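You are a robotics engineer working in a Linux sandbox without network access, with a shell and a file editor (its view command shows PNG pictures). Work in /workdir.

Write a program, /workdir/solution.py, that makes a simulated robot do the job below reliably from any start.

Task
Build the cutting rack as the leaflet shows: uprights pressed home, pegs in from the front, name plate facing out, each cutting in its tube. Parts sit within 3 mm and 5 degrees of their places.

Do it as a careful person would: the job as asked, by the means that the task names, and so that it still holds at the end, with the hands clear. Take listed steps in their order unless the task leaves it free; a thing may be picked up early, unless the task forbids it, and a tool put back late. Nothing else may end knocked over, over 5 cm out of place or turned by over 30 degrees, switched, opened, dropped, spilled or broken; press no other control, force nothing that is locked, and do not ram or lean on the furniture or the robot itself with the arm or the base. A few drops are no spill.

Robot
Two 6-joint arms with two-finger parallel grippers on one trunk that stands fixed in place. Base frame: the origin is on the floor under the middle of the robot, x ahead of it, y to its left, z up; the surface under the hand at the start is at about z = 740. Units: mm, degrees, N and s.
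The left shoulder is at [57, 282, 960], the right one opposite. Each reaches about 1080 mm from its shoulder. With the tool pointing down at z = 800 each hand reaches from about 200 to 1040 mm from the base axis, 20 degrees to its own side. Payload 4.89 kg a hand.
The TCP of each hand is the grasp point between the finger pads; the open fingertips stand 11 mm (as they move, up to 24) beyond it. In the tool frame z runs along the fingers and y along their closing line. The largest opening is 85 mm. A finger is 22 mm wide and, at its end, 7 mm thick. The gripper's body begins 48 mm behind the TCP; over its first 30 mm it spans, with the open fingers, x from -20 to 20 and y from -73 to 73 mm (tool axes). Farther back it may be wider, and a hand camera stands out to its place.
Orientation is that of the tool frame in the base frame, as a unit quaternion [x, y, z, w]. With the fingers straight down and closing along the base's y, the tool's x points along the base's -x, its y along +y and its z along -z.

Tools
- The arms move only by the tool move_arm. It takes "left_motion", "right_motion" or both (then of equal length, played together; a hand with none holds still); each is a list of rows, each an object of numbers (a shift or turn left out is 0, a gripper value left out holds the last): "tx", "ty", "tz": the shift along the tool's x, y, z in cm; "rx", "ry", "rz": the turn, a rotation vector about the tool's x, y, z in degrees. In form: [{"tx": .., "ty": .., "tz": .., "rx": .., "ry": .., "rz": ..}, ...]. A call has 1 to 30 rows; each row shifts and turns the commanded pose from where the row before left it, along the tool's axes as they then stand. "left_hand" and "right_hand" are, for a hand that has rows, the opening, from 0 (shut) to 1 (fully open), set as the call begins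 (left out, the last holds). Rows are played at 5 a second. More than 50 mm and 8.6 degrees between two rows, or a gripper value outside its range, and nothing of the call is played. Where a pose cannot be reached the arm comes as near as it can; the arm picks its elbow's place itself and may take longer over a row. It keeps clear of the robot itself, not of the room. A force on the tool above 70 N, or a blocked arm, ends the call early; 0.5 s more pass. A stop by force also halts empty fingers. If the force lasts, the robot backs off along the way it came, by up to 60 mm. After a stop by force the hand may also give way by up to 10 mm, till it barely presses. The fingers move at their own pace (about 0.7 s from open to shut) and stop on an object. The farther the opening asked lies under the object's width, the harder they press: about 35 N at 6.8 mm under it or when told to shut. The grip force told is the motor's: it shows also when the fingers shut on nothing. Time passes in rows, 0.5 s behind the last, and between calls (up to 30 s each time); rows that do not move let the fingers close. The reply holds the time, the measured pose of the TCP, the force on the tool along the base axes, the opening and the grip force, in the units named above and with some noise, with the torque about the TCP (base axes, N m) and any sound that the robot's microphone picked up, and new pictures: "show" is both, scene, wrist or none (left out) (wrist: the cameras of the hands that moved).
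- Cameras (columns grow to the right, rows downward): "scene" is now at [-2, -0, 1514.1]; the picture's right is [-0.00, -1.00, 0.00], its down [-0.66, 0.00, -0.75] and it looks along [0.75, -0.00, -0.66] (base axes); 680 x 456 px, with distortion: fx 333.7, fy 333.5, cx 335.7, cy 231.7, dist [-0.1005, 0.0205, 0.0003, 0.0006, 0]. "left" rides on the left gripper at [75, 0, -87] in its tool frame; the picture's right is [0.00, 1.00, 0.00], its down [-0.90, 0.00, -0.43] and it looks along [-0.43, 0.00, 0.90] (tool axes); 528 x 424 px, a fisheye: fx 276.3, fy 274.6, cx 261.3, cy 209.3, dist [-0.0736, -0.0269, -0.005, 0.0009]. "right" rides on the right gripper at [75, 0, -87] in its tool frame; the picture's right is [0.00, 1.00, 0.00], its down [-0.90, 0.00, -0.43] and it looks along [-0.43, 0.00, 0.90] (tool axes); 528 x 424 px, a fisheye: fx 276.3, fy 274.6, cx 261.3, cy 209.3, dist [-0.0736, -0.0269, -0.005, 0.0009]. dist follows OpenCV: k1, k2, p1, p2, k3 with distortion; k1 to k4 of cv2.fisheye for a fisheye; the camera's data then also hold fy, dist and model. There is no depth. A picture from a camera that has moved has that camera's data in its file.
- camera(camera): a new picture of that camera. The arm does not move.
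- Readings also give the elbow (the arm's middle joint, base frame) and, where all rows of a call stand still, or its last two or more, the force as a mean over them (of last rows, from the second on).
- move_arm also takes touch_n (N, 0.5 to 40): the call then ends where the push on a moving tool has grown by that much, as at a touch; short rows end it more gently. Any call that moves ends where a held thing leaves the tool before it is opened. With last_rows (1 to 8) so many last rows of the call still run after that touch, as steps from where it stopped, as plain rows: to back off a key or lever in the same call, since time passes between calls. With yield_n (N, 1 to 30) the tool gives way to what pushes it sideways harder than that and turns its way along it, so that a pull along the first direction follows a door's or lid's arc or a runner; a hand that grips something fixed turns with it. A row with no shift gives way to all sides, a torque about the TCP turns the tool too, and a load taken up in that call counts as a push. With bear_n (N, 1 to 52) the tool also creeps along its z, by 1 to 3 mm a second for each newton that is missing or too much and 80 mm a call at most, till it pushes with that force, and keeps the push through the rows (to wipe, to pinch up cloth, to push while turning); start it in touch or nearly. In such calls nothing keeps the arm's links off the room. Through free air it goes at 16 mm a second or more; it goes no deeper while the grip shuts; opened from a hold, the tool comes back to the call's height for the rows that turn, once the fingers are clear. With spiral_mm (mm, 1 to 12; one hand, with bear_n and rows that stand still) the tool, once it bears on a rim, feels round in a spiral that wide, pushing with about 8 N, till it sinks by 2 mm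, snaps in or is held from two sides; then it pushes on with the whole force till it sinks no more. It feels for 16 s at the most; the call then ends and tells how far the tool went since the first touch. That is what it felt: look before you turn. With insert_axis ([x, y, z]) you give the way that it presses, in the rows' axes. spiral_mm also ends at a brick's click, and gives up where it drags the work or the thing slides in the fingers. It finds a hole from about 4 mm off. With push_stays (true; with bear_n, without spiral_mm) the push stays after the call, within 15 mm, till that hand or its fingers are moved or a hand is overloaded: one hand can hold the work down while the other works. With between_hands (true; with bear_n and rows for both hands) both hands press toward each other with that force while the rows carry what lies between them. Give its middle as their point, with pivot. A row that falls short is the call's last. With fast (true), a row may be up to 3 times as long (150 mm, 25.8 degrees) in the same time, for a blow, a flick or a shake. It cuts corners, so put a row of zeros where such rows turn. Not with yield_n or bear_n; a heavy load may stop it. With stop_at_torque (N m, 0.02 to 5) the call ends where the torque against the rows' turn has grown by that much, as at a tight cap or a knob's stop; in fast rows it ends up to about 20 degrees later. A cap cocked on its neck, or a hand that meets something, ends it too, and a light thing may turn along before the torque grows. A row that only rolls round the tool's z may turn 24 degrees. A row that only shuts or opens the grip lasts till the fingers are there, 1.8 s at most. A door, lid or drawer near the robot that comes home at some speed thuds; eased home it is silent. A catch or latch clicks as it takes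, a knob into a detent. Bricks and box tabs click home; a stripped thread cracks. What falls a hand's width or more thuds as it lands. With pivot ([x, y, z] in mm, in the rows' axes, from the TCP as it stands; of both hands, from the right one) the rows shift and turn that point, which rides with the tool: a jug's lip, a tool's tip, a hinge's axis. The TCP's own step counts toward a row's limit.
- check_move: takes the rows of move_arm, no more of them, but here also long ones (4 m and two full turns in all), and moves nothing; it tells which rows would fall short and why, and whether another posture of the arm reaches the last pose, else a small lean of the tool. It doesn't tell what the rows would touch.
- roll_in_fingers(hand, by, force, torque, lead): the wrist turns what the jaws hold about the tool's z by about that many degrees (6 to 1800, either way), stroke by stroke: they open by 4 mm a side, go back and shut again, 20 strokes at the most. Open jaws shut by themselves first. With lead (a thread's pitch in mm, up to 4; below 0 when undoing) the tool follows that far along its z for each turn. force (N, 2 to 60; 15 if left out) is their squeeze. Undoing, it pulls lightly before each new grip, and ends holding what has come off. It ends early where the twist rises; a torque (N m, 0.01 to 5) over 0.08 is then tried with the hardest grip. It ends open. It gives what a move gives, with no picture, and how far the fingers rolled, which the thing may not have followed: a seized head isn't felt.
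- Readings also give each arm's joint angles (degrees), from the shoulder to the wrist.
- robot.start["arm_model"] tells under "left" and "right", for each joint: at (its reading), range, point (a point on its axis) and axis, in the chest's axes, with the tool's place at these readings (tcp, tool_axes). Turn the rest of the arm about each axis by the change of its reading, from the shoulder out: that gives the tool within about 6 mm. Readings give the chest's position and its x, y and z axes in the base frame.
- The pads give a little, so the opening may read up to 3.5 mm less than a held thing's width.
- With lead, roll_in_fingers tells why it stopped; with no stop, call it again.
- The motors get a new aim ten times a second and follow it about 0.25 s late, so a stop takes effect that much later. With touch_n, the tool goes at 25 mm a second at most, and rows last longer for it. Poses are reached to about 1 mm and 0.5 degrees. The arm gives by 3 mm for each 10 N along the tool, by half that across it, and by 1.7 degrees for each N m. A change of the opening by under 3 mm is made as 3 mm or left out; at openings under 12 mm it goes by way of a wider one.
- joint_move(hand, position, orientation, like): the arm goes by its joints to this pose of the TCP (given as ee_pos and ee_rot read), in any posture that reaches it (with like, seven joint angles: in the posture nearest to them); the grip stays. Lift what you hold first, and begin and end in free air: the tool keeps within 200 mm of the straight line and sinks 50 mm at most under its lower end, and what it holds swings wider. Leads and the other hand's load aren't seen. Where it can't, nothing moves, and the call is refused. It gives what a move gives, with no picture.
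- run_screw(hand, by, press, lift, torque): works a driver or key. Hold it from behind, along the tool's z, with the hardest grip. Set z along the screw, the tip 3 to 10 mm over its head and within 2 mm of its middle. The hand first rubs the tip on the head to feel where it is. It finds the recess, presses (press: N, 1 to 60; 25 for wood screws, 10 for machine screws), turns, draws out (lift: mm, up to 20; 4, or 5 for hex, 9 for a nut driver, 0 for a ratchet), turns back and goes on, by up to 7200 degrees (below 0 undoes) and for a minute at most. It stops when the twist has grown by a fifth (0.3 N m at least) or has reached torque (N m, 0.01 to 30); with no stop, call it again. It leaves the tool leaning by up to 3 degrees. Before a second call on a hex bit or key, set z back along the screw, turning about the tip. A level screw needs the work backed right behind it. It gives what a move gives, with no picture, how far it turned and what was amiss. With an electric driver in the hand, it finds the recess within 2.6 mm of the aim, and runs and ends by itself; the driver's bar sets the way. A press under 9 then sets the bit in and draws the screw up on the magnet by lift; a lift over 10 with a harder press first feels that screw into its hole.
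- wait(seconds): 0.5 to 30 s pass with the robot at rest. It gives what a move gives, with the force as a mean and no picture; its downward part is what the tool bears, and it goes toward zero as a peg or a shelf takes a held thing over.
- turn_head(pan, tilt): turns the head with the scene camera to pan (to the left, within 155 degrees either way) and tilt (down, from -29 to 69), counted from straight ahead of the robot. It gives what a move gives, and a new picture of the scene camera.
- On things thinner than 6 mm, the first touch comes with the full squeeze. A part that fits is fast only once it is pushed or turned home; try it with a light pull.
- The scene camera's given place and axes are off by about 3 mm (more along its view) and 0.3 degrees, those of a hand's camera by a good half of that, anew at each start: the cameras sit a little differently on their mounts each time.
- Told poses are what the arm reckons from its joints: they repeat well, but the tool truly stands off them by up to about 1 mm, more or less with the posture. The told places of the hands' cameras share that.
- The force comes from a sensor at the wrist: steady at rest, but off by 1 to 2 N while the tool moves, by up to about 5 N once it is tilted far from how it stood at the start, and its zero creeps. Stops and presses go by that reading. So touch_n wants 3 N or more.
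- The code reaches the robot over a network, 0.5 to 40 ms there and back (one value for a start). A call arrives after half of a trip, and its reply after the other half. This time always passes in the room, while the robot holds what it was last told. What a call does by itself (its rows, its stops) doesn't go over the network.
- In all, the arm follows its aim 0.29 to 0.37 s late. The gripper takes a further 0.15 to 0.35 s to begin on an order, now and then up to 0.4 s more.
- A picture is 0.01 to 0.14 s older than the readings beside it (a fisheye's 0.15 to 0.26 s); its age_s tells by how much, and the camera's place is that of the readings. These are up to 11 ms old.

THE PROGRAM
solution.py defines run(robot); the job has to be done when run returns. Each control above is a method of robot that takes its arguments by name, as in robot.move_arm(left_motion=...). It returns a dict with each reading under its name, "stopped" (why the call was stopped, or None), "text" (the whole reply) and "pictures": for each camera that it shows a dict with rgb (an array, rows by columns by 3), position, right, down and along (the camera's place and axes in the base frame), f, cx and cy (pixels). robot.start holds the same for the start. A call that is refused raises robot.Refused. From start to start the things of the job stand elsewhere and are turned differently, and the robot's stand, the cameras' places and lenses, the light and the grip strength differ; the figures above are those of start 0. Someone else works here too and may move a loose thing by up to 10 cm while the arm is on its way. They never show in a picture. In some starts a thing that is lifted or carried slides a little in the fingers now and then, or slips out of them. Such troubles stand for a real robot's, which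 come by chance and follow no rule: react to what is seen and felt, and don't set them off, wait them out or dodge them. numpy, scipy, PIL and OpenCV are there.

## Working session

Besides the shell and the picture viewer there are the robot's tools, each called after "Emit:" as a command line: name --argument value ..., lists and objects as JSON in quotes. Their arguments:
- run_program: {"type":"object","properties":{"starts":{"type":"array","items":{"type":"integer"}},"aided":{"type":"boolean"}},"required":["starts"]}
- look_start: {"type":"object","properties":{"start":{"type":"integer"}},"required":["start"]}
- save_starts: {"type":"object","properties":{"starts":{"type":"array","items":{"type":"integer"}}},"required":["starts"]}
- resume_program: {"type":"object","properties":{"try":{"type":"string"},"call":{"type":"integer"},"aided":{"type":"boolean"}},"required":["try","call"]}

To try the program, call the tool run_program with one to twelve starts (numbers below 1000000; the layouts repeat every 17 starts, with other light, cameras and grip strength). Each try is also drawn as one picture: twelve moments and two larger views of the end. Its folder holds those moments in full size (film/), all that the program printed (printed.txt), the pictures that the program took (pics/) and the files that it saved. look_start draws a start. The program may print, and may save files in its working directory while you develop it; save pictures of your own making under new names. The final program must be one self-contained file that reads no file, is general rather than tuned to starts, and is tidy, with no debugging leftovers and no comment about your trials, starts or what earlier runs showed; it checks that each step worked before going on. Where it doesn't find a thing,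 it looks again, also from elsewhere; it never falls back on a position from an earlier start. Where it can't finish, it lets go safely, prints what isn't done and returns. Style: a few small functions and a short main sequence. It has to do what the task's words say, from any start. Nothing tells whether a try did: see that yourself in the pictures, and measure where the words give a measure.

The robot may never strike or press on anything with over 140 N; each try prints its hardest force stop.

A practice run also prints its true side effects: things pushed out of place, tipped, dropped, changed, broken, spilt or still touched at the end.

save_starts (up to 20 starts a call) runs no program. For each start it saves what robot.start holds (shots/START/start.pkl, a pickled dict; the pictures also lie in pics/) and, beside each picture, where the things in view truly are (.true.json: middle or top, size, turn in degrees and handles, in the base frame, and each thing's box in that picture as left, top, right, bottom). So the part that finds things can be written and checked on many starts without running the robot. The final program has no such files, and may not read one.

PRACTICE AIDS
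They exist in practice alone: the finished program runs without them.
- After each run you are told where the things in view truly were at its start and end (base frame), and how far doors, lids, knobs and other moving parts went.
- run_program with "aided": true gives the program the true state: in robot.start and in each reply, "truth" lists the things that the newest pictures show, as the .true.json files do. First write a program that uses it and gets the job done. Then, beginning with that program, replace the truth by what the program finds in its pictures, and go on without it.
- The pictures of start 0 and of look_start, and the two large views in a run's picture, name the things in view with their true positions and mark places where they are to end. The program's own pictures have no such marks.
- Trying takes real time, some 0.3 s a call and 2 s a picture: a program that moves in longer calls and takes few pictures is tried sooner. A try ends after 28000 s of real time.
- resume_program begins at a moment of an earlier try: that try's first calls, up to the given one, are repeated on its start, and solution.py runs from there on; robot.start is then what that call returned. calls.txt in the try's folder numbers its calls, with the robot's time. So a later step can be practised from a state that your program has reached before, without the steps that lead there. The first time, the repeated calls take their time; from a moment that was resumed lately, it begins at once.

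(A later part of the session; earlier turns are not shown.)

```bash
cd /workdir && ls && wc -l src/*.py && cat mk.sh && cat src/g_job.py
```

```text
__pycache__
dev
ev.sh
ev2.sh
lg.sh
mk.sh
pics
runs
shots
solution.py
src
src_c3
start0
tmp
  115 src/a_geo.py
   58 src/b_shapes.py
   20 src/b_shapes2.py
  165 src/b_shapes3.py
  261 src/c_view.py
  101 src/d_bench.py
  110 src/e_arm.py
   89 src/f_job.py
  494 src/g_job.py
 1413 total
#!/bin/bash
# usage: mk.sh [STOP] [RESUME]   |  mk.sh final
cd /workdir
if [ "$1" = final ]; then cat src/*.py > solution.py; else
{ cat src/*.py; echo; echo "STOP=${1:-99}; RESUME='${2}'; DROPS=[${DROPS}]; COLLECT=${COLLECT:-0}; TILT=${TILT:-0}; TRIALS=[${TRIALS}]"; cat dev/wrap.py $EXTRA; } > solution.py; fi
python3 -m py_compile solution.py && wc -l solution.py
# ---------------------------------------------------------------- the job

HOVER = 70
STOPOVER = 10   # the cost of gripping a part anew
STEADY = (0.25, 0.5, 0.25, 0.3, 0.3, 0.3)
HANGING = (0.5, 0.5, 4, 1.5, 2, 0.2)
ON_MOUNT = (1.5, 1.5, 2, 0.3, 0.3, 0.3)
STAND_OFF = {DARK_RAIL: (-75, 0, 0), GREEN_RAIL: (-75, 0, 0), PLATE: (-25, 0, 0), PEG: (0, 0, 12)}
GUIDED_BELOW = {DARK_RAIL: 41, GREEN_RAIL: 29}   # the height over its seat where a rail is past the last step
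KIT = {UPRIGHT: 2, DARK_RAIL: 1, GREEN_RAIL: 1, PEG: 2, PLATE: 1, TUBE: 6, CUTTING: 6}
LOOSE_THINGS = (GREEN_RAIL, DARK_RAIL, HOLDER, HOLDER, BLOCK, BLOCK, STAND, PEG, PEG)


class Job:
    def __init__(self, robot):
        self.robot, self.bench = robot, Bench()
        self.arms = [Arm(robot, "left"), Arm(robot, "right")]
        self.base = self.busy = None
        self.done = []

    # ------------------------------------------------------------ getting about

    def travel(self, arm, goal):
        if self.busy not in (None, arm):
            self.park(self.busy)
        self.busy = arm
        stop = arm.follow(plan_route(self.bench, arm, goal))
        if stop:
            raise Trouble(f"a move ended early: {stop}")

    def park(self, arm):
        self.travel(arm, tool_at(480, arm.sign * 520, 1080))
        self.busy = None

    def handiest(self, tool):
        return max(self.arms, key=lambda arm: arm.spare(tool))

    def look_from(self, arm, tool):
        self.travel(arm, tool)
        return arm.look()

    def head_view(self):
        return View(self.robot.turn_head(pan=0, tilt=42)["pictures"]["scene"], np.eye(4), NO_BOXES)

    # ------------------------------------------------------------ finding things

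    def survey(self):
        """Finds the base, sets the hands' cameras right by it, and then finds all the rest."""
        for arm in self.arms:
            self.park(arm)
        views = [self.head_view()]
        self.base = self.bench.add(BASE, at(*BENCH.mean(0), TABLE))
        self.find(self.base, views, self.base.pose[:3, 3])
        for arm in self.arms:
            self.calibrate(arm)
            x, y = self.base.pose[:2, 3]
            views += [self.look_from(arm, tool_at(x - 110, y + arm.sign * aside, 1060, 0, -10)) for aside in (110, 380)]
        for kind in LOOSE_THINGS:
            self.find(self.bench.add(kind, at()), views, self.base.pose[:3, 3])
        for kind in RAILS:
            self.bench.add(REST, self.bench.all(kind)[0].pose @ at(z=-12))
        cuttings = self.bench.all(CUTTING)
        scores = [[leafiness(cutting, plant, views) for plant in PLANT_ORDER] for cutting in cuttings]
        for cutting, i in zip(cuttings, linear_sum_assignment(scores, maximize=True)[1]):
            cutting.plant = PLANT_ORDER[i]

    def look_at(self, point):
        """A view of a point from above, by the hand that reaches there best."""
        tool = tool_at(point[0] - 25, point[1], max(highest(self.bench.boxes()), TABLE + 140) + 60, 0, -10)
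        return self.look_from(self.handiest(tool), tool)

    def find(self, thing, views, near):
        """Searches the views for a thing, then the table from close by, beginning near a point."""
        spots = [apply(self.base.pose, np.array((x, y, 0))) for x in (-130, 0, 110) for y in range(-480, 481, 160)]
        for spot in (None, *sorted(spots, key=lambda spot: norm(spot - near))):
            if self.bench.search(thing, views if spot is None else [self.look_at(spot)]):
                if thing.kind is not PEG:
                    return
                if self.bench.search(thing, [self.look_at(thing.pose[:3, 3])], around(thing, 25)):
                    return
        raise Trouble(f"the {thing.kind.name} is not to be found")

    def calibrate(self, arm):
        """Learns how the camera sits on its hand from four views of the base."""
        base, views = self.base, []
        for aside, height, yaw in ((150, 200, 0), (60, 150, 90), (60, 90, 0), (60, 90, -90)):
            views.append(self.look_from(arm, tool_at(*base.pose[:3, 3] + (-20, arm.sign * aside, height), yaw=yaw)))
            self.bench.fit(base, views[-1:], on_table(BASE, 7))
        for scale in (1, 0.3):
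            spread = scale * np.array((*on_table(BASE, 2), *ON_MOUNT))
            motion, mount, support = align(base.edges, views, grown(base.boxes, -1.5), base.pose, spread)
            if support < BASE.least_fit:
                raise Trouble(f"the {arm.side} camera's views of the base do not agree")
            base.pose, arm.mount = motion @ base.pose, arm.mount @ mount
            for view in views:
                view.pose = view.pose @ mount

    def locate(self, thing, view):
        """Measures a thing anew, after the one that it stands on; tells whether that one is found."""
        root = thing.root
        support = self.bench.fit(root, [view], on_table(root.kind, 2))
        return support > root.kind.least_fit or (
            root.kind.colour is not None and self.bench.search(root, [view], around(root, 130), support + 0.2))

    def shows(self, part, view):
        """Measures a part anew; tells whether the view shows it in its seat."""
        if not self.locate(part, view):
            return False
        return part.seat.owner is None or self.bench.fit(part, [view], IN_SEAT, part.pose) > part.kind.least_fit

    def confirms(self, part, view):
        """Tells whether a part is in its seat beyond doubt: leaves and the plate's face must show too."""
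        if not self.shows(part, view):
            return False
        if part.kind is PLATE:
            return facing(part.pose, [view]) > 0
        return not part.plant or leafiness(part, part.plant, [view]) > 0.15

    def check_hold(self, plan, part, view):
        """Measures how the part sits in the fingers: as before, or slid down and drooping."""
        if not plan.holds():
            raise Trouble(f"the {part.kind.name} is not in the fingers")
        pads = plan.arm.pose @ at(z=fingertip(plan.width) - 6)
        level = unit(np.cross(pads[:3, 1], -Z))
        pads[:3, 0], pads[:3, 2] = level, np.cross(level, pads[:3, 1])
        before, sliding = part.pose, (0.5, 0.8, 4, 0.3, part.kind.swing, 0.3)
        support, best = self.bench.fit(part, [view], STEADY, pads), part.seat
        for sunk in range(0, 31, 5) if part.kind in (UPRIGHT, TUBE) and support < 0.7 else (0,):
            part.pose = pose(sunk * pads[:3, 2]) @ before
            slid = max(self.bench.fit(part, [view], sliding, pads) for _ in range(2))
            if slid >= support + 0.08:
                support, best = slid, part.seat
        part.seat = best
        if max(support, slid) < part.kind.least_fit:
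            raise Trouble(f"the {part.kind.name} has moved in the fingers")

    def measure(self, plan, part, seat):
        """Measures the held part and its seat in one picture; tells whether the seat is found."""
        view = plan.arm.look()
        self.check_hold(plan, part, view)
        if seat.owner is None:
            return True
        found = self.locate(seat.owner, view)
        if found and seat.owner.seat.owner:
            self.bench.fit(seat.owner, [view], IN_SEAT, seat.owner.pose)
        return found

    # ------------------------------------------------------------ moving parts

    def pick(self, plan, part):
        arm, planned = plan.arm, part.pose

        def aim(height):
            if not self.shows(part, arm.look()) or distance(planned, part.pose) > 6 or angle(planned, part.pose) > 6:
                raise Trouble(f"the {part.kind.name} is not where it was")
            arm.slide(at(z=height) @ part.pose @ plan.tool)

        def snag(what):
            part.snags += (plan.tool,)
            return Trouble(f"the {part.kind.name} {what}")

        self.travel(arm, at(z=HOVER) @ part.pose @ plan.tool)
        arm.grip(plan.opening)
        aim(HOVER)
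        if arm.slide(part.pose @ plan.tool, touch_n=6):
            raise snag("has something in the fingers' way")
        aim(0)
        arm.grip(plan.width - part.kind.squeeze - 0.4 * len(part.snags[1:]))
        if not plan.holds():
            raise snag("is not between the fingers")
        miss = inv(arm.pose) @ part.pose @ plan.tool
        held = pose(miss[:3, 3] * (X + Z), rotvec(miss) * Y) @ inv(plan.tool)   # the pads centre and square it
        origin, floor, part.seat = part.seat, lowest(part.boxes), Seat(arm, held)
        arm.slide(origin.exit @ arm.pose, touch_n=25)
        self.check_hold(plan, part, arm.look())
        if lowest(part.boxes) < floor + 2 or distance(part.seat.place, held) > 10:
            arm.slide(inv(origin.exit) @ arm.pose, touch_n=4)
            part.seat = origin
            raise snag("does not come up with the hand")

    def place(self, plan, part, seat):
        arm, in_rack = plan.arm, seat.owner is not None and seat.owner.root is self.base
        stand_off = pose(STAND_OFF.get(part.kind, (0, 0, 0))) if in_rack else at()
        special = {PEG: self.push_in, DARK_RAIL: self.thread, GREEN_RAIL: self.thread} if in_rack else {}
        insert = special.get(part.kind, self.lower_in)
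        for _ in range(3):
            self.travel(arm, stand_off @ entrance(part, seat))
            known, is_in = self.base.pose, False
            if not self.measure(plan, part, seat):
                raise Trouble(f"the {seat.owner.root.kind.name} is not where it was")
            if part.kind in RAILS and distance(known, self.base.pose) < 2.5 and angle(known, self.base.pose) < 1:
                self.base.pose = known  # a held rail hides too much of the rack for a fine measure
            arm.slide(stand_off @ entrance(part, seat), touch_n=12)
            try:
                is_in = insert(plan, part, seat)
            finally:
                if not is_in:
                    arm.slide(seat.exit @ arm.pose, touch_n=25)
            if is_in:
                break
        else:
            raise Trouble(f"the {part.kind.name} does not go in")
        part.seat = seat
        self.release(plan)
        if in_rack and part.kind is UPRIGHT:
            self.press(arm, part)
        if not (self.confirms(part, arm.look()) or self.confirms(part, self.look_at(part.pose[:3, 3]))):
            raise Trouble(f"the {part.kind.name} is not seen in its place")

    def lower_in(self, plan, part, seat):
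        """Lowers a part into its seat, and feels round where it catches; tells whether it is in."""
        arm, left = plan.arm, np.inf
        line_up(arm, part, seat)
        if seat.owner is None:
            arm.shift(to_go(part, seat) - 6 * Z, 1.5, touch_n=4)
            return True
        for _ in range(6):
            arm.shift(to_go(part, seat) - Z, 2.5, touch_n=part.kind.touch)
            self.measure(plan, part, seat)
            before, left = left, -to_go(part, seat)[2]
            if left < part.kind.slack:
                return norm(to_go(part, seat)[:2]) < 4
            if left > before - 1:
                if part.kind is CUTTING:
                    break
                arm.feel_in()
        return False

    def thread(self, plan, rail, seat):
        """Eases a rail down the uprights, giving way to them; tells whether it is on both.

        Where an end hangs on a step, the rail is levelled and swayed. Where it binds below the
        steps, it is left to slide the rest, since pushing on would wedge it.
        """
        arm, hangs = plan.arm, 0
        line_up(arm, rail, seat)
        for _ in range(45):
            low, high = sorted((rail.pose @ at(y=y) - seat.pose)[2, 3] for y in UPRIGHT_YS)
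            askew, guided = high - low > 4.5, high < GUIDED_BELOW[rail.kind]
            hangs += askew
            if high < 2.5 or askew and (guided or hangs > 8):
                break
            middle = at(*rail.pose[:2, 3], seat.pose[2, 3] + high - (1 if askew else 4), yaw_of(rail.pose))
            path = arm.line(arm.pose, middle @ inv(rail.seat.place), 0.4 if hangs else 1)
            sways = (0.9 if hangs and not guided else 0) * np.sin(np.arange(len(path))[::-1] * np.pi / 2)
            arm.follow([turn(yaw * Z, middle[:3, 3]) @ tool for yaw, tool in zip(sways, path)], yield_n=1.5, touch_n=12)
            self.check_hold(plan, rail, arm.look())
        return high < GUIDED_BELOW[rail.kind] + 3

    def push_in(self, plan, peg, seat):
        """Slides a peg into its hole, a little high so that its head clears the rail; tells whether it is in."""
        arm = plan.arm
        arm.slide(at(z=0.8) @ entrance(peg, seat), 2, touch_n=4)
        rise = (at(z=0.8) @ entrance(peg, seat) - arm.pose)[2, 3]
        for depth in (-23, 1, 1, 1, 1):
            x, y, _ = (seat.pose @ at(depth) - peg.pose)[:3, 3]
            arm.shift((x, y, rise), 1.5, touch_n=4)
            self.measure(plan, peg, seat)
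            left = to_go(peg, seat) @ seat.pose[:3, 0]
            if not 1.5 < left < 27.5:
                break
            rise = 0.5 if depth > 0 and left > 17 else 0
            if left < 17:   # let go for a moment, a wedged peg lines up with its hole
                arm.grip(plan.opening)
                arm.grip(plan.width - PEG.squeeze)
        return left < 2

    def release(self, plan):
        plan.arm.grip(plan.opening)
        plan.arm.slide(plan.arm.within_reach(at(z=HOVER) @ plan.arm.pose), 8)

    def press(self, arm, upright):
        """Presses an upright home with the shut fingers."""
        home = upright.pose @ at(z=104 + fingertip(0)) @ DOWN
        self.travel(arm, at(z=25) @ home)
        arm.grip(0)
        for _ in range(3):
            arm.slide(home, 2, touch_n=5)
            arm.follow([arm.pose] * 20, bear_n=50)
            proud = arm.pose[2, 3] - home[2, 3]
            for _ in range(2):  # the first move only takes the push off
                arm.slide(at(z=HOVER) @ home, 12)
            if proud < 2:
                return
        raise Trouble("the upright does not snap home")

    def stopovers(self, part):
        """The free seats where a part may be put down to be gripped anew."""
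        kind, base = part.kind, self.base.pose
        if kind is CUTTING:
            seats = [Seat(tube, at(z=120), (0, 0, 74)) for tube in self.bench.all(TUBE)]
            seats += [Seat(block, place, (0, 0, rise))
                      for block in self.bench.all(BLOCK) for _, place, rise in CONTENTS[BLOCK]]
            return [seat for seat in seats if min(distance(seat.pose, t.pose) for t in self.bench.all(CUTTING)) > 20]
        if kind is GREEN_RAIL:
            return [Seat(None, self.bench.all(REST)[0].pose @ at(z=12))]
        if kind is PLATE:
            return [Seat(self.bench.all(STAND)[0], at(z=12, yaw=yaw), (0, 0, 20)) for yaw in (0, 180)]
        rests = [lying(kind, rotation) for rotation in kind.rests]
        rests = sorted(rests, key=lambda rest: -rest[2, :3] @ part.pose[2, :3])[:1] + rests[:2] * (kind is PEG)
        spots = {UPRIGHT: [at(-22, y, 24, yaw) for y in (-110, 110) for yaw in ALONG_X],
                 PEG: [at(-150, y, 0, yaw) for y in (-170, 170) for yaw in range(0, 360, 45)]}.get(kind, ())
        places = [base @ spot @ rest for spot in spots for rest in rests]
        others = self.bench.boxes(without=[part, self.base])
        return [Seat(None, place) for place in places if gaps(place @ kind.boxes, others).min() > 9]

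    def next_move(self, part, goal):
        """The plan for the part's next move and where that ends: at the goal or on the cheapest way there."""
        stops = [seat for seat in self.stopovers(part) if distance(seat.pose, goal.pose) > 20]
        ways = dict.fromkeys([goal, *stops], (np.inf, Plan(np.inf), goal))   # effort, first plan, first stop
        here, effort, first = part.seat, 0, ()
        while here is not goal:
            for there in ways:
                spent = effort + (0 if there is goal else STOPOVER ** 2)
                allowed = min(ways[there][0], ways[goal][0]) - spent
                unsure = part.kind is PEG and here.pose[2, 3] > TABLE + 0.5   # only a flat peg is measured finely
                if allowed > 0 and not (unsure and there is goal):
                    plan = plan_grip(self.bench, self.arms, part, here, there, np.sqrt(allowed))
                    if plan.arm:
                        ways[there] = spent + plan.cost ** 2, *(first or (plan, there))
            here = min(ways, key=lambda seat: ways[seat][0])
            effort, *first = ways.pop(here)
        return first

    def free(self, kind, plant=None):
        return [thing for thing in self.bench.all(kind) if thing not in self.done and thing.plant == plant]

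    def source(self, kind, goal, plant=None):
        """The handiest free part of a kind that a hand can bring to the goal, if there is one."""
        parts = sorted(self.free(kind, plant),
                       key=lambda part: part.pose[0, 3] if plant else distance(part.pose, goal.pose))
        return next((part for part in parts if self.next_move(part, goal)[0].arm), None)

    def put_back(self, plan, part, seat):
        """Returns a held part to a seat; failing that, lowers it until it stands on something."""
        try:
            self.place(plan, part, seat)
        except Trouble:
            if part.seat.owner is plan.arm and plan.holds():
                plan.arm.shift((TABLE - lowest(part.boxes) - 5) * Z, touch_n=4)

    def recover(self, plan, part, seats):
        """Frees the hand after a trouble, and finds the part again: in one of the seats or fallen."""
        if part.seat.owner is plan.arm and plan.holds():
            self.put_back(plan, part, seats[0])
        last = part.pose
        if part.seat.owner is plan.arm:
            part.seat = seats[0]
        self.release(plan)
        seats = sorted((seat for seat in seats if seat.owner), key=lambda seat: distance(seat.pose, last))
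        if not any(self.sits_in(part, seat) for seat in seats):
            if not (part.kind in RAILS and seats and self.unwedge(part, seats[0])):
                self.retrieve(part, last)
            near = (seat for seat in seats if distance(seat.pose, part.pose) < 2 and angle(seat.pose, part.pose) < 2)
            part.seat = next(near, part.seat)
        if part.kind is UPRIGHT and part.seat.owner is self.base:
            self.press(plan.arm, part)

    def sits_in(self, part, seat):
        part.seat = NOWHERE
        view = self.look_at(seat.pose[:3, 3])
        if not self.locate(seat.owner, view):
            self.find(seat.owner.root, [view], seat.pose[:3, 3])
            view = self.look_at(seat.pose[:3, 3])
        part.seat = seat
        return self.confirms(part, view)

    def unwedge(self, rail, seat):
        """Frees a rail that hangs askew on the uprights by pressing on its higher end; tells whether it is on them."""
        for push in (12, 18, 24, 30, None):
            view, fits = self.look_at(seat.pose[:3, 3]), []
            for height in range(0, 81, 10):
                rail.seat = Seat(None, seat.pose @ at(z=height))
                fits += [(self.bench.fit(rail, [view], HANGING, rail.pose), rail.pose) for _ in range(2)]
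            support, rail.pose = max(fits, key=itemgetter(0))
            if support < 0.7 or distance(rail.pose, seat.pose) < 2 or not push:
                return support >= 0.7
            low, high = sorted((apply(rail.pose, 8 * Z + y * Y) for y in (-100, 100)), key=itemgetter(2))
            tool = tool_at(*high + fingertip(0) * Z, yaw=yaw_of(seat.pose))
            arm = self.handiest(tool)
            self.travel(arm, at(z=HOVER) @ tool)
            arm.grip(0)
            arm.slide(at(z=5) @ tool, touch_n=6)
            arm.slide(at(z=low[2] - high[2] - 5) @ tool, 1, touch_n=push)
            arm.slide(at(z=HOVER) @ tool, 8)

    def retrieve(self, part, last):
        """Looks from five sides where a part was last, and then ever farther from there."""
        kind, part.seat = part.kind, NOWHERE
        if kind in (TUBE, CUTTING):
            raise Trouble(f"a {kind.name} has fallen")
        spots = [self.base.pose @ at(x, y) for x in (-100, 110) for y in range(-440, 441, 220)]
        for spot in (last, *sorted(spots, key=lambda spot: distance(spot, last))):
            views = [self.look_at(spot[:3, 3] + aside) for aside in (0, 130 * Y, 110 * X, -130 * Y, -110 * X)]
            if self.bench.trace(part, views, pose(spot[:3, 3], rotvec(last))):
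                twins = [part.pose @ twin for twin in kind.twins]
                part.pose = min(twins, key=lambda twin: (kind is PLATE and facing(twin, views) < 0, angle(twin, last)))
                return
        raise Trouble(f"the {kind.name} is lost")

    def install(self, kind, goal, plant=None):
        """Brings a part to its place in the rack, setting about it anew after each trouble."""
        part = self.source(kind, goal, plant) or self.free(kind, plant)[0]
        for _ in range(12):
            if kind is UPRIGHT and part.seat.owner is None:    # so that the hand will lean over free room
                twins = [part.pose @ twin for twin in kind.twins]
                part.pose = min(twins, key=lambda twin: twin[2, :2] @ np.sign(goal.place[:2, 3]))
            origin, (plan, seat) = part.seat, self.next_move(part, goal)
            if plan.arm is None:
                raise Trouble(f"there is no way to grip the {kind.name}")
            try:
                if kind in RAILS and seat is goal:
                    self.locate(self.base, self.look_from(plan.arm, goal.exit @ goal.pose @ plan.tool))
                self.pick(plan, part)
                self.place(plan, part, seat)
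            except Trouble as trouble:
                print(f"{trouble}; trying again".capitalize())
                self.recover(plan, part, [origin, seat])
            if part.seat.owner is goal.owner and distance(part.pose, goal.pose) < 3:
                self.done.append(part)
                return part
        raise Trouble(f"the {kind.name} could not be put in its place")

    def ease(self, goal, plant):
        """How easily the hand that is nearest to a cutting reaches its goal."""
        cutting = min(self.free(CUTTING, plant), key=lambda part: part.pose[0, 3])
        arm = min(self.arms, key=lambda arm: norm(arm.shoulder - cutting.pose[:3, 3]))
        return arm.spare(goal.pose @ DOWN)

    def build(self):
        base = self.base
        uprights = [self.install(UPRIGHT, Seat(base, at(5, y, 24), (0, 0, 28))) for y in UPRIGHT_YS]
        self.install(DARK_RAIL, Seat(base, at(5, 0, 48.7), (0, 0, 90)))
        green = self.install(GREEN_RAIL, Seat(base, at(5, 0, 94), (0, 0, 45)))
        for upright in uprights:
            self.install(PEG, Seat(upright, at(-8, 0, 78.2), (-38, 0, 0)))
        self.install(PLATE, Seat(base, at(-32.5, 0, 24), (0, 0, 20)))
        tubes = [self.install(TUBE, Seat(green, at(0, y, -87), (0, 0, 106))) for y in TUBE_YS]
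        goals = [(Seat(tube, at(z=120), (0, 0, 74)), plant) for tube, plant in zip(tubes, PLANT_ORDER)]
        goals.sort(key=lambda entry: self.ease(*entry))
        while goals:
            possible = (i for i, entry in enumerate(goals) if self.source(CUTTING, *entry))
            self.install(CUTTING, *goals.pop(next(possible, 0)))


def lying(kind, rotation):
    """The pose of a part, so turned, that rests with its middle over the origin."""
    place = rotation @ at(*-kind.middle)
    return at(z=-lowest(place @ kind.boxes)) @ place


def leafiness(cutting, plant, views):
    """How much of the place of a cutting's leaves has that plant's colour, from 0 to 1."""
    leaves = apply(cutting.pose, np.array([list(product((-2, 0, 2), range(-9, 10, 3), range(20, 52, 4)))]))
    hues = np.concatenate([view.colours(leaves)[0] - view.table_colour for view in views])[:, :2]
    return np.nan_to_num(np.exp(-(norm(hues - LEAVES[plant], axis=1) / 0.3) ** 2)).mean()


def facing(plate, views):
    """Above 0 if a name plate at that pose has its light face where the views show it."""
    face = apply(plate, np.array([list(product((0,), range(-30, 31, 5), (12, 18, 24)))]))
    lights = [view.colours(face)[0, :, 2] - view.table_colour[2] + 0.6 for view in views]
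    return np.nansum([light * (unit(face[0] - view.eye) @ plate[:3, 0]) for light, view in zip(lights, views)])


def entrance(part, seat):
    """The pose of the hand that holds a part just outside its seat."""
    return seat.exit @ seat.pose @ inv(part.seat.place)


def line_up(arm, part, seat):
    """Brings a held part exactly before its seat. The joints stick and slip, so each move misses a little."""
    for allowed in np.geomspace(0.5, 2, 10):
        if abs(seat.exit @ seat.pose @ part.kind.boxes - part.boxes)[:, :2].sum(2).max() < allowed:
            return
        arm.slide(entrance(part, seat), touch_n=12)


def to_go(part, seat):
    return (seat.pose - part.pose)[:3, 3]


def run(robot):
    job = Job(robot)
    try:
        job.survey()
        job.build()
        print("The rack is built.")
    except Trouble as trouble:
        missing = Counter(KIT) - Counter(part.kind for part in job.done)
        print(f"Giving up: {trouble}. Not in place:", ", ".join(f"{n} x {kind.name}" for kind, n in missing.items()))
    with suppress(Trouble):
        job.park(job.busy or job.arms[0])
```

```bash
cd /workdir && cat src/f_job.py
```

```text
# ---------------------------------------------------------------- planning

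@dataclass
class Plan:
    """An arm's grip on a part: the tool's pose in the part's frame, and the fingers' opening."""
    cost: float
    arm: Arm = None
    tool: np.ndarray = None
    width: float = 0
    opening: float = 0

    def holds(self):
        return self.arm.opening > self.width - 4.5 and self.arm.bears()


def crowding(boxes, obstacles):
    """For each row of boxes a cost that grows as they near the obstacles; endless where they touch."""
    near = gaps(boxes.reshape(-1, 4, 4), obstacles).reshape(len(boxes), -1)
    return np.where(near.min(1) < 0.6, np.inf, (np.maximum(0, 1 - near / 8) ** 2).sum(1) / 3)


def plan_grip(bench, arms, part, start, goal, limit=np.inf):
    """The best way to take a part from one seat to another with a single grip; no arm if none is under the limit."""
    costs, widths, tools = map(np.array, zip(*part.kind.grips))
    for snag in part.snags:
        costs = costs + 5 * (abs((tools - snag) / (0.25, 0.25, 0.25, 15)).max((1, 2)) < 1)
    poses = np.array([start.pose, goal.pose, start.exit @ start.pose, goal.exit @ goal.pose])[:, None] @ tools
    tilt = np.degrees(np.arccos(np.clip(-poses[..., 2, 2], -1, 1))).max(0)
    others = [TABLE_BOX, *bench.boxes(without=[part])]
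    stations = []   # the part's pose, the hand's rise over it, whether the hand is open
    for seat in (start, goal):
        stations += [(seat.pose, 0, False), *((seat.pose, rise, True) for rise in (0, 25, 50))]
    stations += [(pose(share * goal.exit[:3, 3]) @ goal.pose, 0, False) for share in (0.4, 1)]
    best = Plan(limit)
    for arm, width, (slack, extra) in product(arms, set(widths), ((14, 0), (7, 1.5))):
        spare, roll = arm.spare(poses).min(0), abs(arm.posture(poses)[3]).max(0)
        total = costs + extra + (tilt / 12) ** 2 + (roll / 130) ** 2 + 2 * np.exp(-spare / 12) + np.exp(-spare / 100)
        total[(spare < 0) | (tilt > 62) | (widths != width)] = np.inf
        wide = min(85, width + slack)
        for batch in np.array_split(np.argsort(total), len(total) // 40 + 1):
            for place, rise, is_open in stations:
                batch = batch[total[batch] < best.cost]
                if len(batch):
                    hand = arm.boxes(at(z=rise) @ place @ tools[batch], wide if is_open else width)
                    total[batch] += crowding(hand, np.array([*others, *(place @ part.kind.boxes)[part.kind.tender]]))
            for i in batch:
                if total[i] < best.cost:
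                    best = Plan(total[i], arm, tools[i], width, wide)
    return best


def lowest(boxes):
    return (boxes[:, 2, 3] - abs(boxes[:, 2, :3]).sum(1)).min()


def highest(boxes):
    return (boxes[:, 2, 3] + abs(boxes[:, 2, :3]).sum(1)).max()


def plan_route(bench, arm, goal):
    """Poses that take the hand and its load to the goal: straight if near, else over everything."""
    load = [thing for thing in bench.things if thing.seat.owner is arm]
    carried = np.concatenate([NO_BOXES, *(inv(arm.pose) @ thing.boxes for thing in load)])
    obstacles = np.array([TABLE_BOX, *bench.boxes(without=load)])

    def moving(tool):
        return np.concatenate([arm.boxes(tool, round(arm.opening)), tool @ carried])

    def raised(tool, margin):
        return at(z=max(0, max(highest(obstacles), TABLE + 140) + margin - lowest(moving(tool)))) @ tool

    def path(corners, step):
        return [arm.within_reach(tool) for a, b in zip([arm.pose, *corners], corners) for tool in arm.line(a, b, step)]

    def clearance(tools):
        return min(gaps(moving(tool), obstacles).min() for tool in tools)

    at_ends = clearance([arm.pose, goal])
    routes = [[goal]] if distance(arm.pose, goal) < (40 if load else 110) and at_ends > 0 else []
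    routes += [[raised(arm.pose, margin), raised(goal, margin), goal] for margin in (25, 5, -25, -55)]
    for needed in (min(8, at_ends - 0.5), min(0.5, at_ends - 0.5)):
        for corners in routes:
            if clearance(path(corners, 14)) > needed:
                tools = [arm.pose, *path(corners, 30)]
                return [tool for leg in zip(tools, tools[1:])
                        for tool in arm.line(*leg, 8 if clearance(leg) < 12 else 40)]
    raise Trouble("there is no free way for the hand")
```

```bash
cd /workdir && cat src/a_geo.py src/b_shapes*.py
```

```text
"""Builds the cutting rack of the leaflet.

Every thing on the table is a small model: boxes for clearance and sight lines, edges for
measuring. Colour finds a thing, its edges fix its pose. Each part is measured before it is
gripped, in the fingers, and again in its place. Units are mm, degrees and N; poses are 4x4.
"""
from collections import Counter
from contextlib import suppress
from dataclasses import dataclass
from functools import cached_property, lru_cache
from itertools import islice, product
from operator import itemgetter

import cv2
import numpy as np
from numpy.linalg import inv, norm
from scipy.ndimage import gaussian_filter1d, maximum_filter
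from scipy.optimize import linear_sum_assignment
from scipy.spatial.transform import Rotation

TABLE = 740.0
BENCH = np.array([(540, -650), (1120, 650)])
PLAN, PLAN_STEP = BENCH + [(-90, -120), (90, 120)], 2.5
X, Y, Z = np.eye(3)
CUBE = np.array(list(product((-1, 1), repeat=3)))
NO_BOXES = np.zeros((0, 4, 4))


class Trouble(Exception):
    """A step went otherwise than planned."""


# ---------------------------------------------------------------- geometry

def pose(position=(0, 0, 0), rotvec=(0, 0, 0)):
    result = np.eye(4)
    result[:3, :3] = Rotation.from_rotvec(rotvec, degrees=True).as_matrix()
    result[:3, 3] = position
    return result


def at(x=0, y=0, z=0, yaw=0):
    return pose((x, y, z), (0, 0, yaw))


DOWN = pose(rotvec=(0, 180, 0))


def apply(frame, points):
    return points @ frame[:3, :3].T + frame[:3, 3]


def unit(vectors):
    return vectors / (norm(vectors, axis=-1, keepdims=True) + 1e-9)


def rotvec(frame):
    return Rotation.from_matrix(frame[:3, :3]).as_rotvec(degrees=True)


def yaw_of(frame):
    return np.degrees(np.arctan2(frame[1, 0], frame[0, 0]))


def distance(a, b):
    return norm(a[:3, 3] - b[:3, 3])


def angle(a, b):
    return norm(rotvec(inv(a) @ b))


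def turn(rotvec, centre):
    return pose(centre, rotvec) @ pose(np.negative(centre))


def box(x, y, z):
    """The matrix that maps the cube -1..1 to a box; each side is a range or a half width."""
    spans = np.array([(-s, s) if np.isscalar(s) else s for s in (x, y, z)], float)
    return at(*spans.mean(1)) @ np.diag([*abs(spans[:, 1] - spans[:, 0]) / 2, 1])


def grown(boxes, margin):
    half = norm(boxes[:, :3, :3], axis=1, keepdims=True)
    result = boxes.copy()
    result[:, :3, :3] *= np.maximum(half + margin, 0.2) / half
    return result


def gaps(some, others):
    """The gap between each of some boxes and each of the others, or less; below 0 they overlap."""
    a, b = np.broadcast_arrays(some[:, None, :3], others[None, :, :3])
    result = (abs(a[..., 3] - b[..., 3]) - abs(a[..., :3]).sum(-1) - abs(b[..., :3]).sum(-1)).max(-1)
    near = result < 10
    a, b = a[near], b[near]
    edges_a, edges_b = (unit(m[..., :3].swapaxes(1, 2)) for m in (a, b))
    across = np.cross(edges_a[:, :, None], edges_b[:, None]).reshape(-1, 9, 3)
    axes = np.concatenate([edges_a, edges_b, unit(across + 1e-6)], axis=1)
    apart = abs(axes @ (a[..., 3:] - b[..., 3:]))[..., 0]
    result[near] = (apart - abs(axes @ a[..., :3]).sum(-1) - abs(axes @ b[..., :3]).sum(-1)).max(-1)
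    return result


def hidden(eye, points, boxes):
    """Tells for each point whether one of the boxes lies between it and the eye."""
    result = np.zeros(points.shape[:-1], bool)
    for to_cube in inv(boxes):
        start = apply(to_cube, eye)
        way = apply(to_cube, points) - start + 1e-12
        low, high = (-1 - start) / way, (1 - start) / way
        enter, leave = np.minimum(low, high).max(-1), np.maximum(low, high).min(-1)
        result |= (enter < leave) & (enter < 1) & (leave > 0)
    return result


# ---------------------------------------------------------------- shapes
# An edge is a row of samples, each a point, the edge's direction and its two faces' normals.

SQUARE = np.array([(1, -1), (1, 1), (-1, 1), (-1, -1)])
ROUND = np.array([(np.cos(a), np.sin(a)) for a in np.radians(np.arange(0, 360, 15))])


def edge(start, end, normal_a, normal_b):
    length = norm(end - start)
    count = int(np.clip(length / 3, 1, 6 + length / 12))
    return [(start + (end - start) * (i + 1) / (count + 1), unit(end - start), normal_a, normal_b)
            for i in range(count)]


def shell(outline, *levels):
    """The edges of a solid that has the outline at each level (z, half size in x, half size in y)."""
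    levels = [(levels[0][0], 0, 0), *levels, (levels[-1][0], 0, 0)]
    rings = np.array([[(a * u, b * v, z) for u, v in outline] for z, a, b in levels], float)
    ahead = np.roll(rings, -1, axis=1)
    faces = unit(np.cross(ahead[1:] - rings[:-1], rings[1:] - ahead[:-1]))
    samples = []
    for i, k in product(range(1, len(levels) - 1), range(len(outline))):
        samples += edge(rings[i, k], ahead[i, k], faces[i - 1, k], faces[i, k])
        if i < len(levels) - 2 and levels[i + 1][0] - levels[i][0] > 4:
            samples += edge(rings[i, k], rings[i + 1, k], faces[i, k - 1], faces[i, k])
    return np.array(samples)


def hole(outline, a, b, x=0, y=0, z=0):
    """The rim of a hole in an upward face."""
    ring = np.array([(x + a * u, y + b * v, z) for u, v in outline], float)
    return np.array([sample for p, q in zip(ring, np.roll(ring, -1, axis=0))
                     for sample in edge(p, q, Z, np.zeros(3))])


def moved(frame, edges):
    result = edges @ frame[:3, :3].T
    result[:, 0] += frame[:3, 3]
    return result


def slab(a, b, low, high, x=0):
    return moved(at(x), shell(SQUARE, (low, a, b), (high, a, b)))


def grips(width, centres, yaws, depths, pitches, leans=(0,), shift=0, frame=np.eye(4)):
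    """Ways to hold a part, each (cost, width, tool pose in the part's frame).

    The pads meet the part at a centre (x, y, z, cost), that deep from their tips. Pitch turns
    the tool about its closing line, lean tilts that line, and a pitched pad meets the part
    nearer to its lower corner by `shift` for each degree.
    """
    ways = []
    for (*centre, cost), yaw, depth, pitch, lean in product(centres, yaws, depths, pitches, leans):
        tool = frame @ at(*centre, yaw) @ DOWN @ pose(rotvec=(lean, 0, 0)) @ pose(rotvec=(0, pitch, 0))
        cost += (lean / 5) ** 2 + (max(depths) - depth) / 3
        ways.append((cost, width, tool @ at(shift * pitch, 0, depth - fingertip(width))))
    return ways
def fingertip(opening):
    """How far the fingertips stand beyond the TCP."""
    return np.sqrt(57 ** 2 - (opening / 2 - 5.7) ** 2) - 32.5


@lru_cache
def hand_boxes(opening):
    """The gripper in its tool frame: fingers and links, then palm, body, lamp and camera."""
    gap, tip = opening / 2, fingertip(opening)
    finger = [box(11, (gap, gap + 7.5), (tip - 38, tip)),
              box(8, (gap + 7, gap + 13.5), (tip - 38, tip - 4)),
              box(19.5, (gap, gap + 14), (tip - 56, tip - 33)),
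              box(14, (gap + 13, gap + 31), (tip - 52, tip - 36)),
              box(19.5, (0.85 * gap, gap + 34), (tip - 66, tip - 52)),
              box(19.5, (0, 58 + gap / 3), (-95, tip - 66))]
    body = [box(20, 42, (-100, -48)), box(38, 38, (-290, -78)),
            box((-58, -30), 20, (-122, -81)), box((60, 101), 22, (-118, -82))]
    return np.array([*finger, *(at(yaw=180) @ part for part in finger), *body])


# ---------------------------------------------------------------- the kit
# A thing's frame has z up, x from the rack's front to its back and y along the rack.
# Colours are log(red / green), log(blue / green) and log(green), less those of the table.

@dataclass(eq=False)
class Kind:
    name: str
    boxes: list
    edges: list
    colour: tuple = None
    grain: float = 11       # the step of the search for it
    yaws: float = 45        # how far from square it may stand
    grips: list = ()
    squeeze: float = 8      # how far under its width the fingers are sent
    swing: float = 1        # how far it may turn as it slides between the pads
    touch: float = 12       # the push that ends a stroke into its seat
    slack: float = 2        # how far short of its seat it may be let go
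    least_fit: float = 0.5  # the share of its edges that must show
    tender: slice = slice(0)    # the boxes that the fingers must keep off
    rests: tuple = ()       # how it is turned when it lies loose
    alike: tuple = ()       # the axes about which half a turn leaves its shape the same

    @cached_property
    def corners(self):
        return np.concatenate([apply(part, CUBE) for part in self.boxes])

    @cached_property
    def middle(self):
        return (self.corners.min(0) + self.corners.max(0)) / 2

    @cached_property
    def levers(self):
        """How far it reaches from each axis through its middle."""
        return np.array([norm(np.cross(self.corners - self.middle, axis), axis=1).max() for axis in (X, Y, Z)])

    @cached_property
    def twins(self):
        return [np.eye(4), *(turn(180 * axis, self.middle) for axis in self.alike)]


DARK_WOOD, LIGHT_WOOD, GREEN_PAINT = (0.42, -0.28, -0.55), (0.31, -0.36, 0.1), (-0.23, -0.34, -0.15)
PLATE_FACES = (0.14, -0.18, 0.05), (-0.05, -0.16, -0.85)
LEAVES = {"pothos": (0.02, -0.95), "inch plant": (0.46, 0.23), "coleus": (1.05, -0.16)}
PLANT_ORDER = ["pothos", "inch plant", "coleus"] * 2
TUBE_YS, UPRIGHT_YS = (130, 78, 26, -26, -78, -130), (175, -175)
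ALONG_X, ALONG_Y = (90, -90), (0, 180)
PITCHES, STEEP = range(-50, 51, 10), [side * pitch for side in (1, -1) for pitch in range(35, 121, 5)]


def rail(name, window, colour):
    edges = [slab(26, 200, 0, 8), *(hole(ROUND, 13.1, 13.1, 0, y, 8) for y in TUBE_YS),
             *(hole(SQUARE, window, 13.5, 0, y, 8) for y in UPRIGHT_YS)]
    centres = [(0, y, 4, (y / 38) ** 2) for y in range(-156, 157, 26)]
    ways = grips(52, centres, ALONG_X, (8, 6), range(-40, 41, 10), range(-12, 13, 3), shift=0.12)
    ways += grips(52, [(0, y, z, cost + 8) for _, y, z, cost in centres], ALONG_X, (3, 1.5), (0,), (-6, 0, 6))
    ways += grips(26, [(0, 0, 4, 14)], ALONG_Y, (2.5, 1), (0,))     # a finger in each of the middle holes
    return Kind(name, [box(26, 200, (0, 8))], edges, colour, grips=ways, swing=4, alike=(X, Y, Z))


BASE = Kind("base", [box(40, 200, (0, 24)), box((-39, -26), 47, (24, 32))],
            [slab(40, 200, 0, 24), *(hole(ROUND, 13.1, 13.1, 5, y, 24) for y in TUBE_YS),
             *(hole(SQUARE, 8.35, 13.35, 5, y, 24) for y in UPRIGHT_YS)], DARK_WOOD, least_fit=0.4)
RAILS = DARK_RAIL, GREEN_RAIL = rail("dark rail", 16.5, DARK_WOOD), rail("green rail", 8.5, GREEN_PAINT)
REST = Kind("rail rest", [box(35, (96, 112), (0, 12)), box(35, (-112, -96), (0, 12)), box(10, 96, (0, 5))],
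            [], LIGHT_WOOD)
HOLDER = Kind("tube holder", [box((-125, 125), 33, (0, 30))], [slab(125, 33, 0, 30)], LIGHT_WOOD)
BLOCK = Kind("cutting block", [box(90, 35, (0, 75))], [slab(90, 35, 0, 75)], LIGHT_WOOD, yaws=90)
STAND = Kind("plate stand", [box(20, 50, (0, 12)), box(6.5, 47, (12, 20))], [slab(20, 50, 0, 12)],
             LIGHT_WOOD, grain=6, yaws=90)
UPRIGHT = Kind(
    "upright",
    [box(8, 13, (-16, 0)), box(24, 13, (0, 24.7)), box(16, 13, (24.7, 70)), box(8, 13, (70, 104))],
    [shell(SQUARE, (-16, 6, 11), (-14, 8, 13), (0, 8, 13)), slab(24, 13, 0, 24.7),
     shell(SQUARE, (24.7, 16, 13), (66.6, 16, 13), (70, 14, 11)),
     shell(SQUARE, (70, 8, 13), (100, 8, 13), (104, 5.6, 10.6)),
     *(moved(pose((0, 0, 84), (0, side, 0)), hole(SQUARE, 6.6, 6.5, z=8)) for side in (90, -90))],
    LIGHT_WOOD, slack=12, alike=(Z,),
    rests=[pose(rotvec=(0, 90 + tip, 0)) @ at(yaw=roll) for roll, tip in ((0, 11), (90, 0), (180, 11), (270, 0))],
    grips=grips(26, [(0, 0, 85, 0)], ALONG_Y, (18,), PITCHES)
    + [way for z, half in ((12, 24), (50, 16), (90, 8))
       for way in grips(26, [(0, 0, z, 8 + abs(z - 50) / 20)], ALONG_Y, (8, 3, 8 - half), STEEP)
       + grips(2 * half, [(0, 0, z, 8 + abs(z - 50) / 20)], ALONG_X, (8, 3, -5), STEEP)])
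PEG = Kind(
    "peg", [box((-18, 0), 10, (0, 18)), box((0, 30), 6, (0, 12))],
    [slab(8.5, 9.7, 0.3, 17.3, x=-9.4),
     moved(pose((0, 0, 6.1), (0, 90, 0)), shell(SQUARE, (-0.9, 5.9, 5.9), (27.2, 5.9, 5.9), (30, 3.5, 3.5)))],
    DARK_WOOD, grain=4, yaws=180, swing=4,
    rests=[pose(rotvec=(0, tip, 0)) @ pose(rotvec=(roll, 0, 0))
           for roll, tip in ((0, 0), (0, -90), (90, 8), (180, 12), (270, 8))],
    grips=grips(20, [(-13.5, 0, 10, 0)], ALONG_Y, (8, 6, 4), PITCHES)
    + grips(48, [(6, 0, 6, 2)], ALONG_X, (4.5, 3), PITCHES, shift=0.15)
    + [way for roll in (0, 90, 180, 270)
       for way in grips(18 if roll % 180 else 20, [(-8, 0, 10, 8), (-9, 0, 12, 8), (-6, 0, 9, 8)], ALONG_Y, (0,),
                        range(-65, 66, 5), frame=turn((roll, 0, 0), (0, 0, 9)))])
PLATE = Kind("name plate", [box(1.5, 40, (0, 30))], [slab(1.5, 40, 0, 30)], least_fit=0.4, alike=(X, Y, Z),
             grips=grips(80, [(x, 0, 22, abs(x) / 4) for x in (0, -4, -7)], ALONG_Y, (8, 6), PITCHES)
             + grips(80, [(0, 0, 22, 8)], ALONG_Y, (0.6,), (-45, 45), shift=-0.232))
TUBE = Kind("tube", [box(10.3, 10.3, (0, 120))], [hole(ROUND, r, r, z=120.3) for r in (12.4, 10.8)],
            swing=0.2, least_fit=0.6,
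            grips=grips(25, [(0, 0, 108, 0)], range(0, 360, 30), (13, 10, 7), range(-30, 31, 10)))
CUTTING = Kind(
    "cutting", [box(3, 3, (-66, -12)), box(8, 8, (-12, 0)), box(11.3, 11.3, (0, 11)),
                box(3, 18.5, (15, 44)), box(3, 12, (44, 54)), box(3, 7, (54, 62))],
    [shell(ROUND, (0, 13.5, 13.8), (11.6, 13.3, 13.6))],
    squeeze=1.7, swing=0.6, touch=5, slack=4, least_fit=0.25, tender=slice(3, None),
    grips=grips(28, [(0, 0, 6, 0)], [side + yaw for side in ALONG_X for yaw in range(-30, 31, 10)],
                (3.5, 2.5), range(-42, 43, 7), (0, 4, -4), shift=0.18))


@dataclass(eq=False)
class Seat:
    """A place on the table (no owner), on a thing or in a hand, and the straight way out of it."""
    owner: object
    place: np.ndarray
    way: tuple = (0, 0, 30)

    @property
    def frame(self):
        return np.eye(4) if self.owner is None else self.owner.pose

    @property
    def pose(self):
        return self.frame @ self.place

    @property
    def exit(self):
        return pose(self.frame[:3, :3] @ self.way)


@dataclass(eq=False)
class Thing:
    kind: Kind
    seat: Seat
    plant: str = None
    snags: tuple = ()       # the grips that have failed on it

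    @property
    def pose(self):
        return self.seat.pose

    @pose.setter
    def pose(self, value):
        self.seat = Seat(self.seat.owner, inv(self.seat.frame) @ value, self.seat.way)

    @property
    def boxes(self):
        return self.pose @ np.array(self.kind.boxes)

    @property
    def edges(self):
        return moved(self.pose, np.concatenate(self.kind.edges))

    @property
    def root(self):
        return self.seat.owner.root if isinstance(self.seat.owner, Thing) else self


NOWHERE = Seat(None, at())
CONTENTS = {
    HOLDER: [(UPRIGHT, at(85, 0, 30), 30), *((TUBE, at(x, 0, 8), 35) for x in (-100, -45, 10))],
    BLOCK: [(CUTTING, at(x, 0, 75), 74) for x in (-60, 0, 60)],
    STAND: [(PLATE, at(z=12), 20)],
}
```

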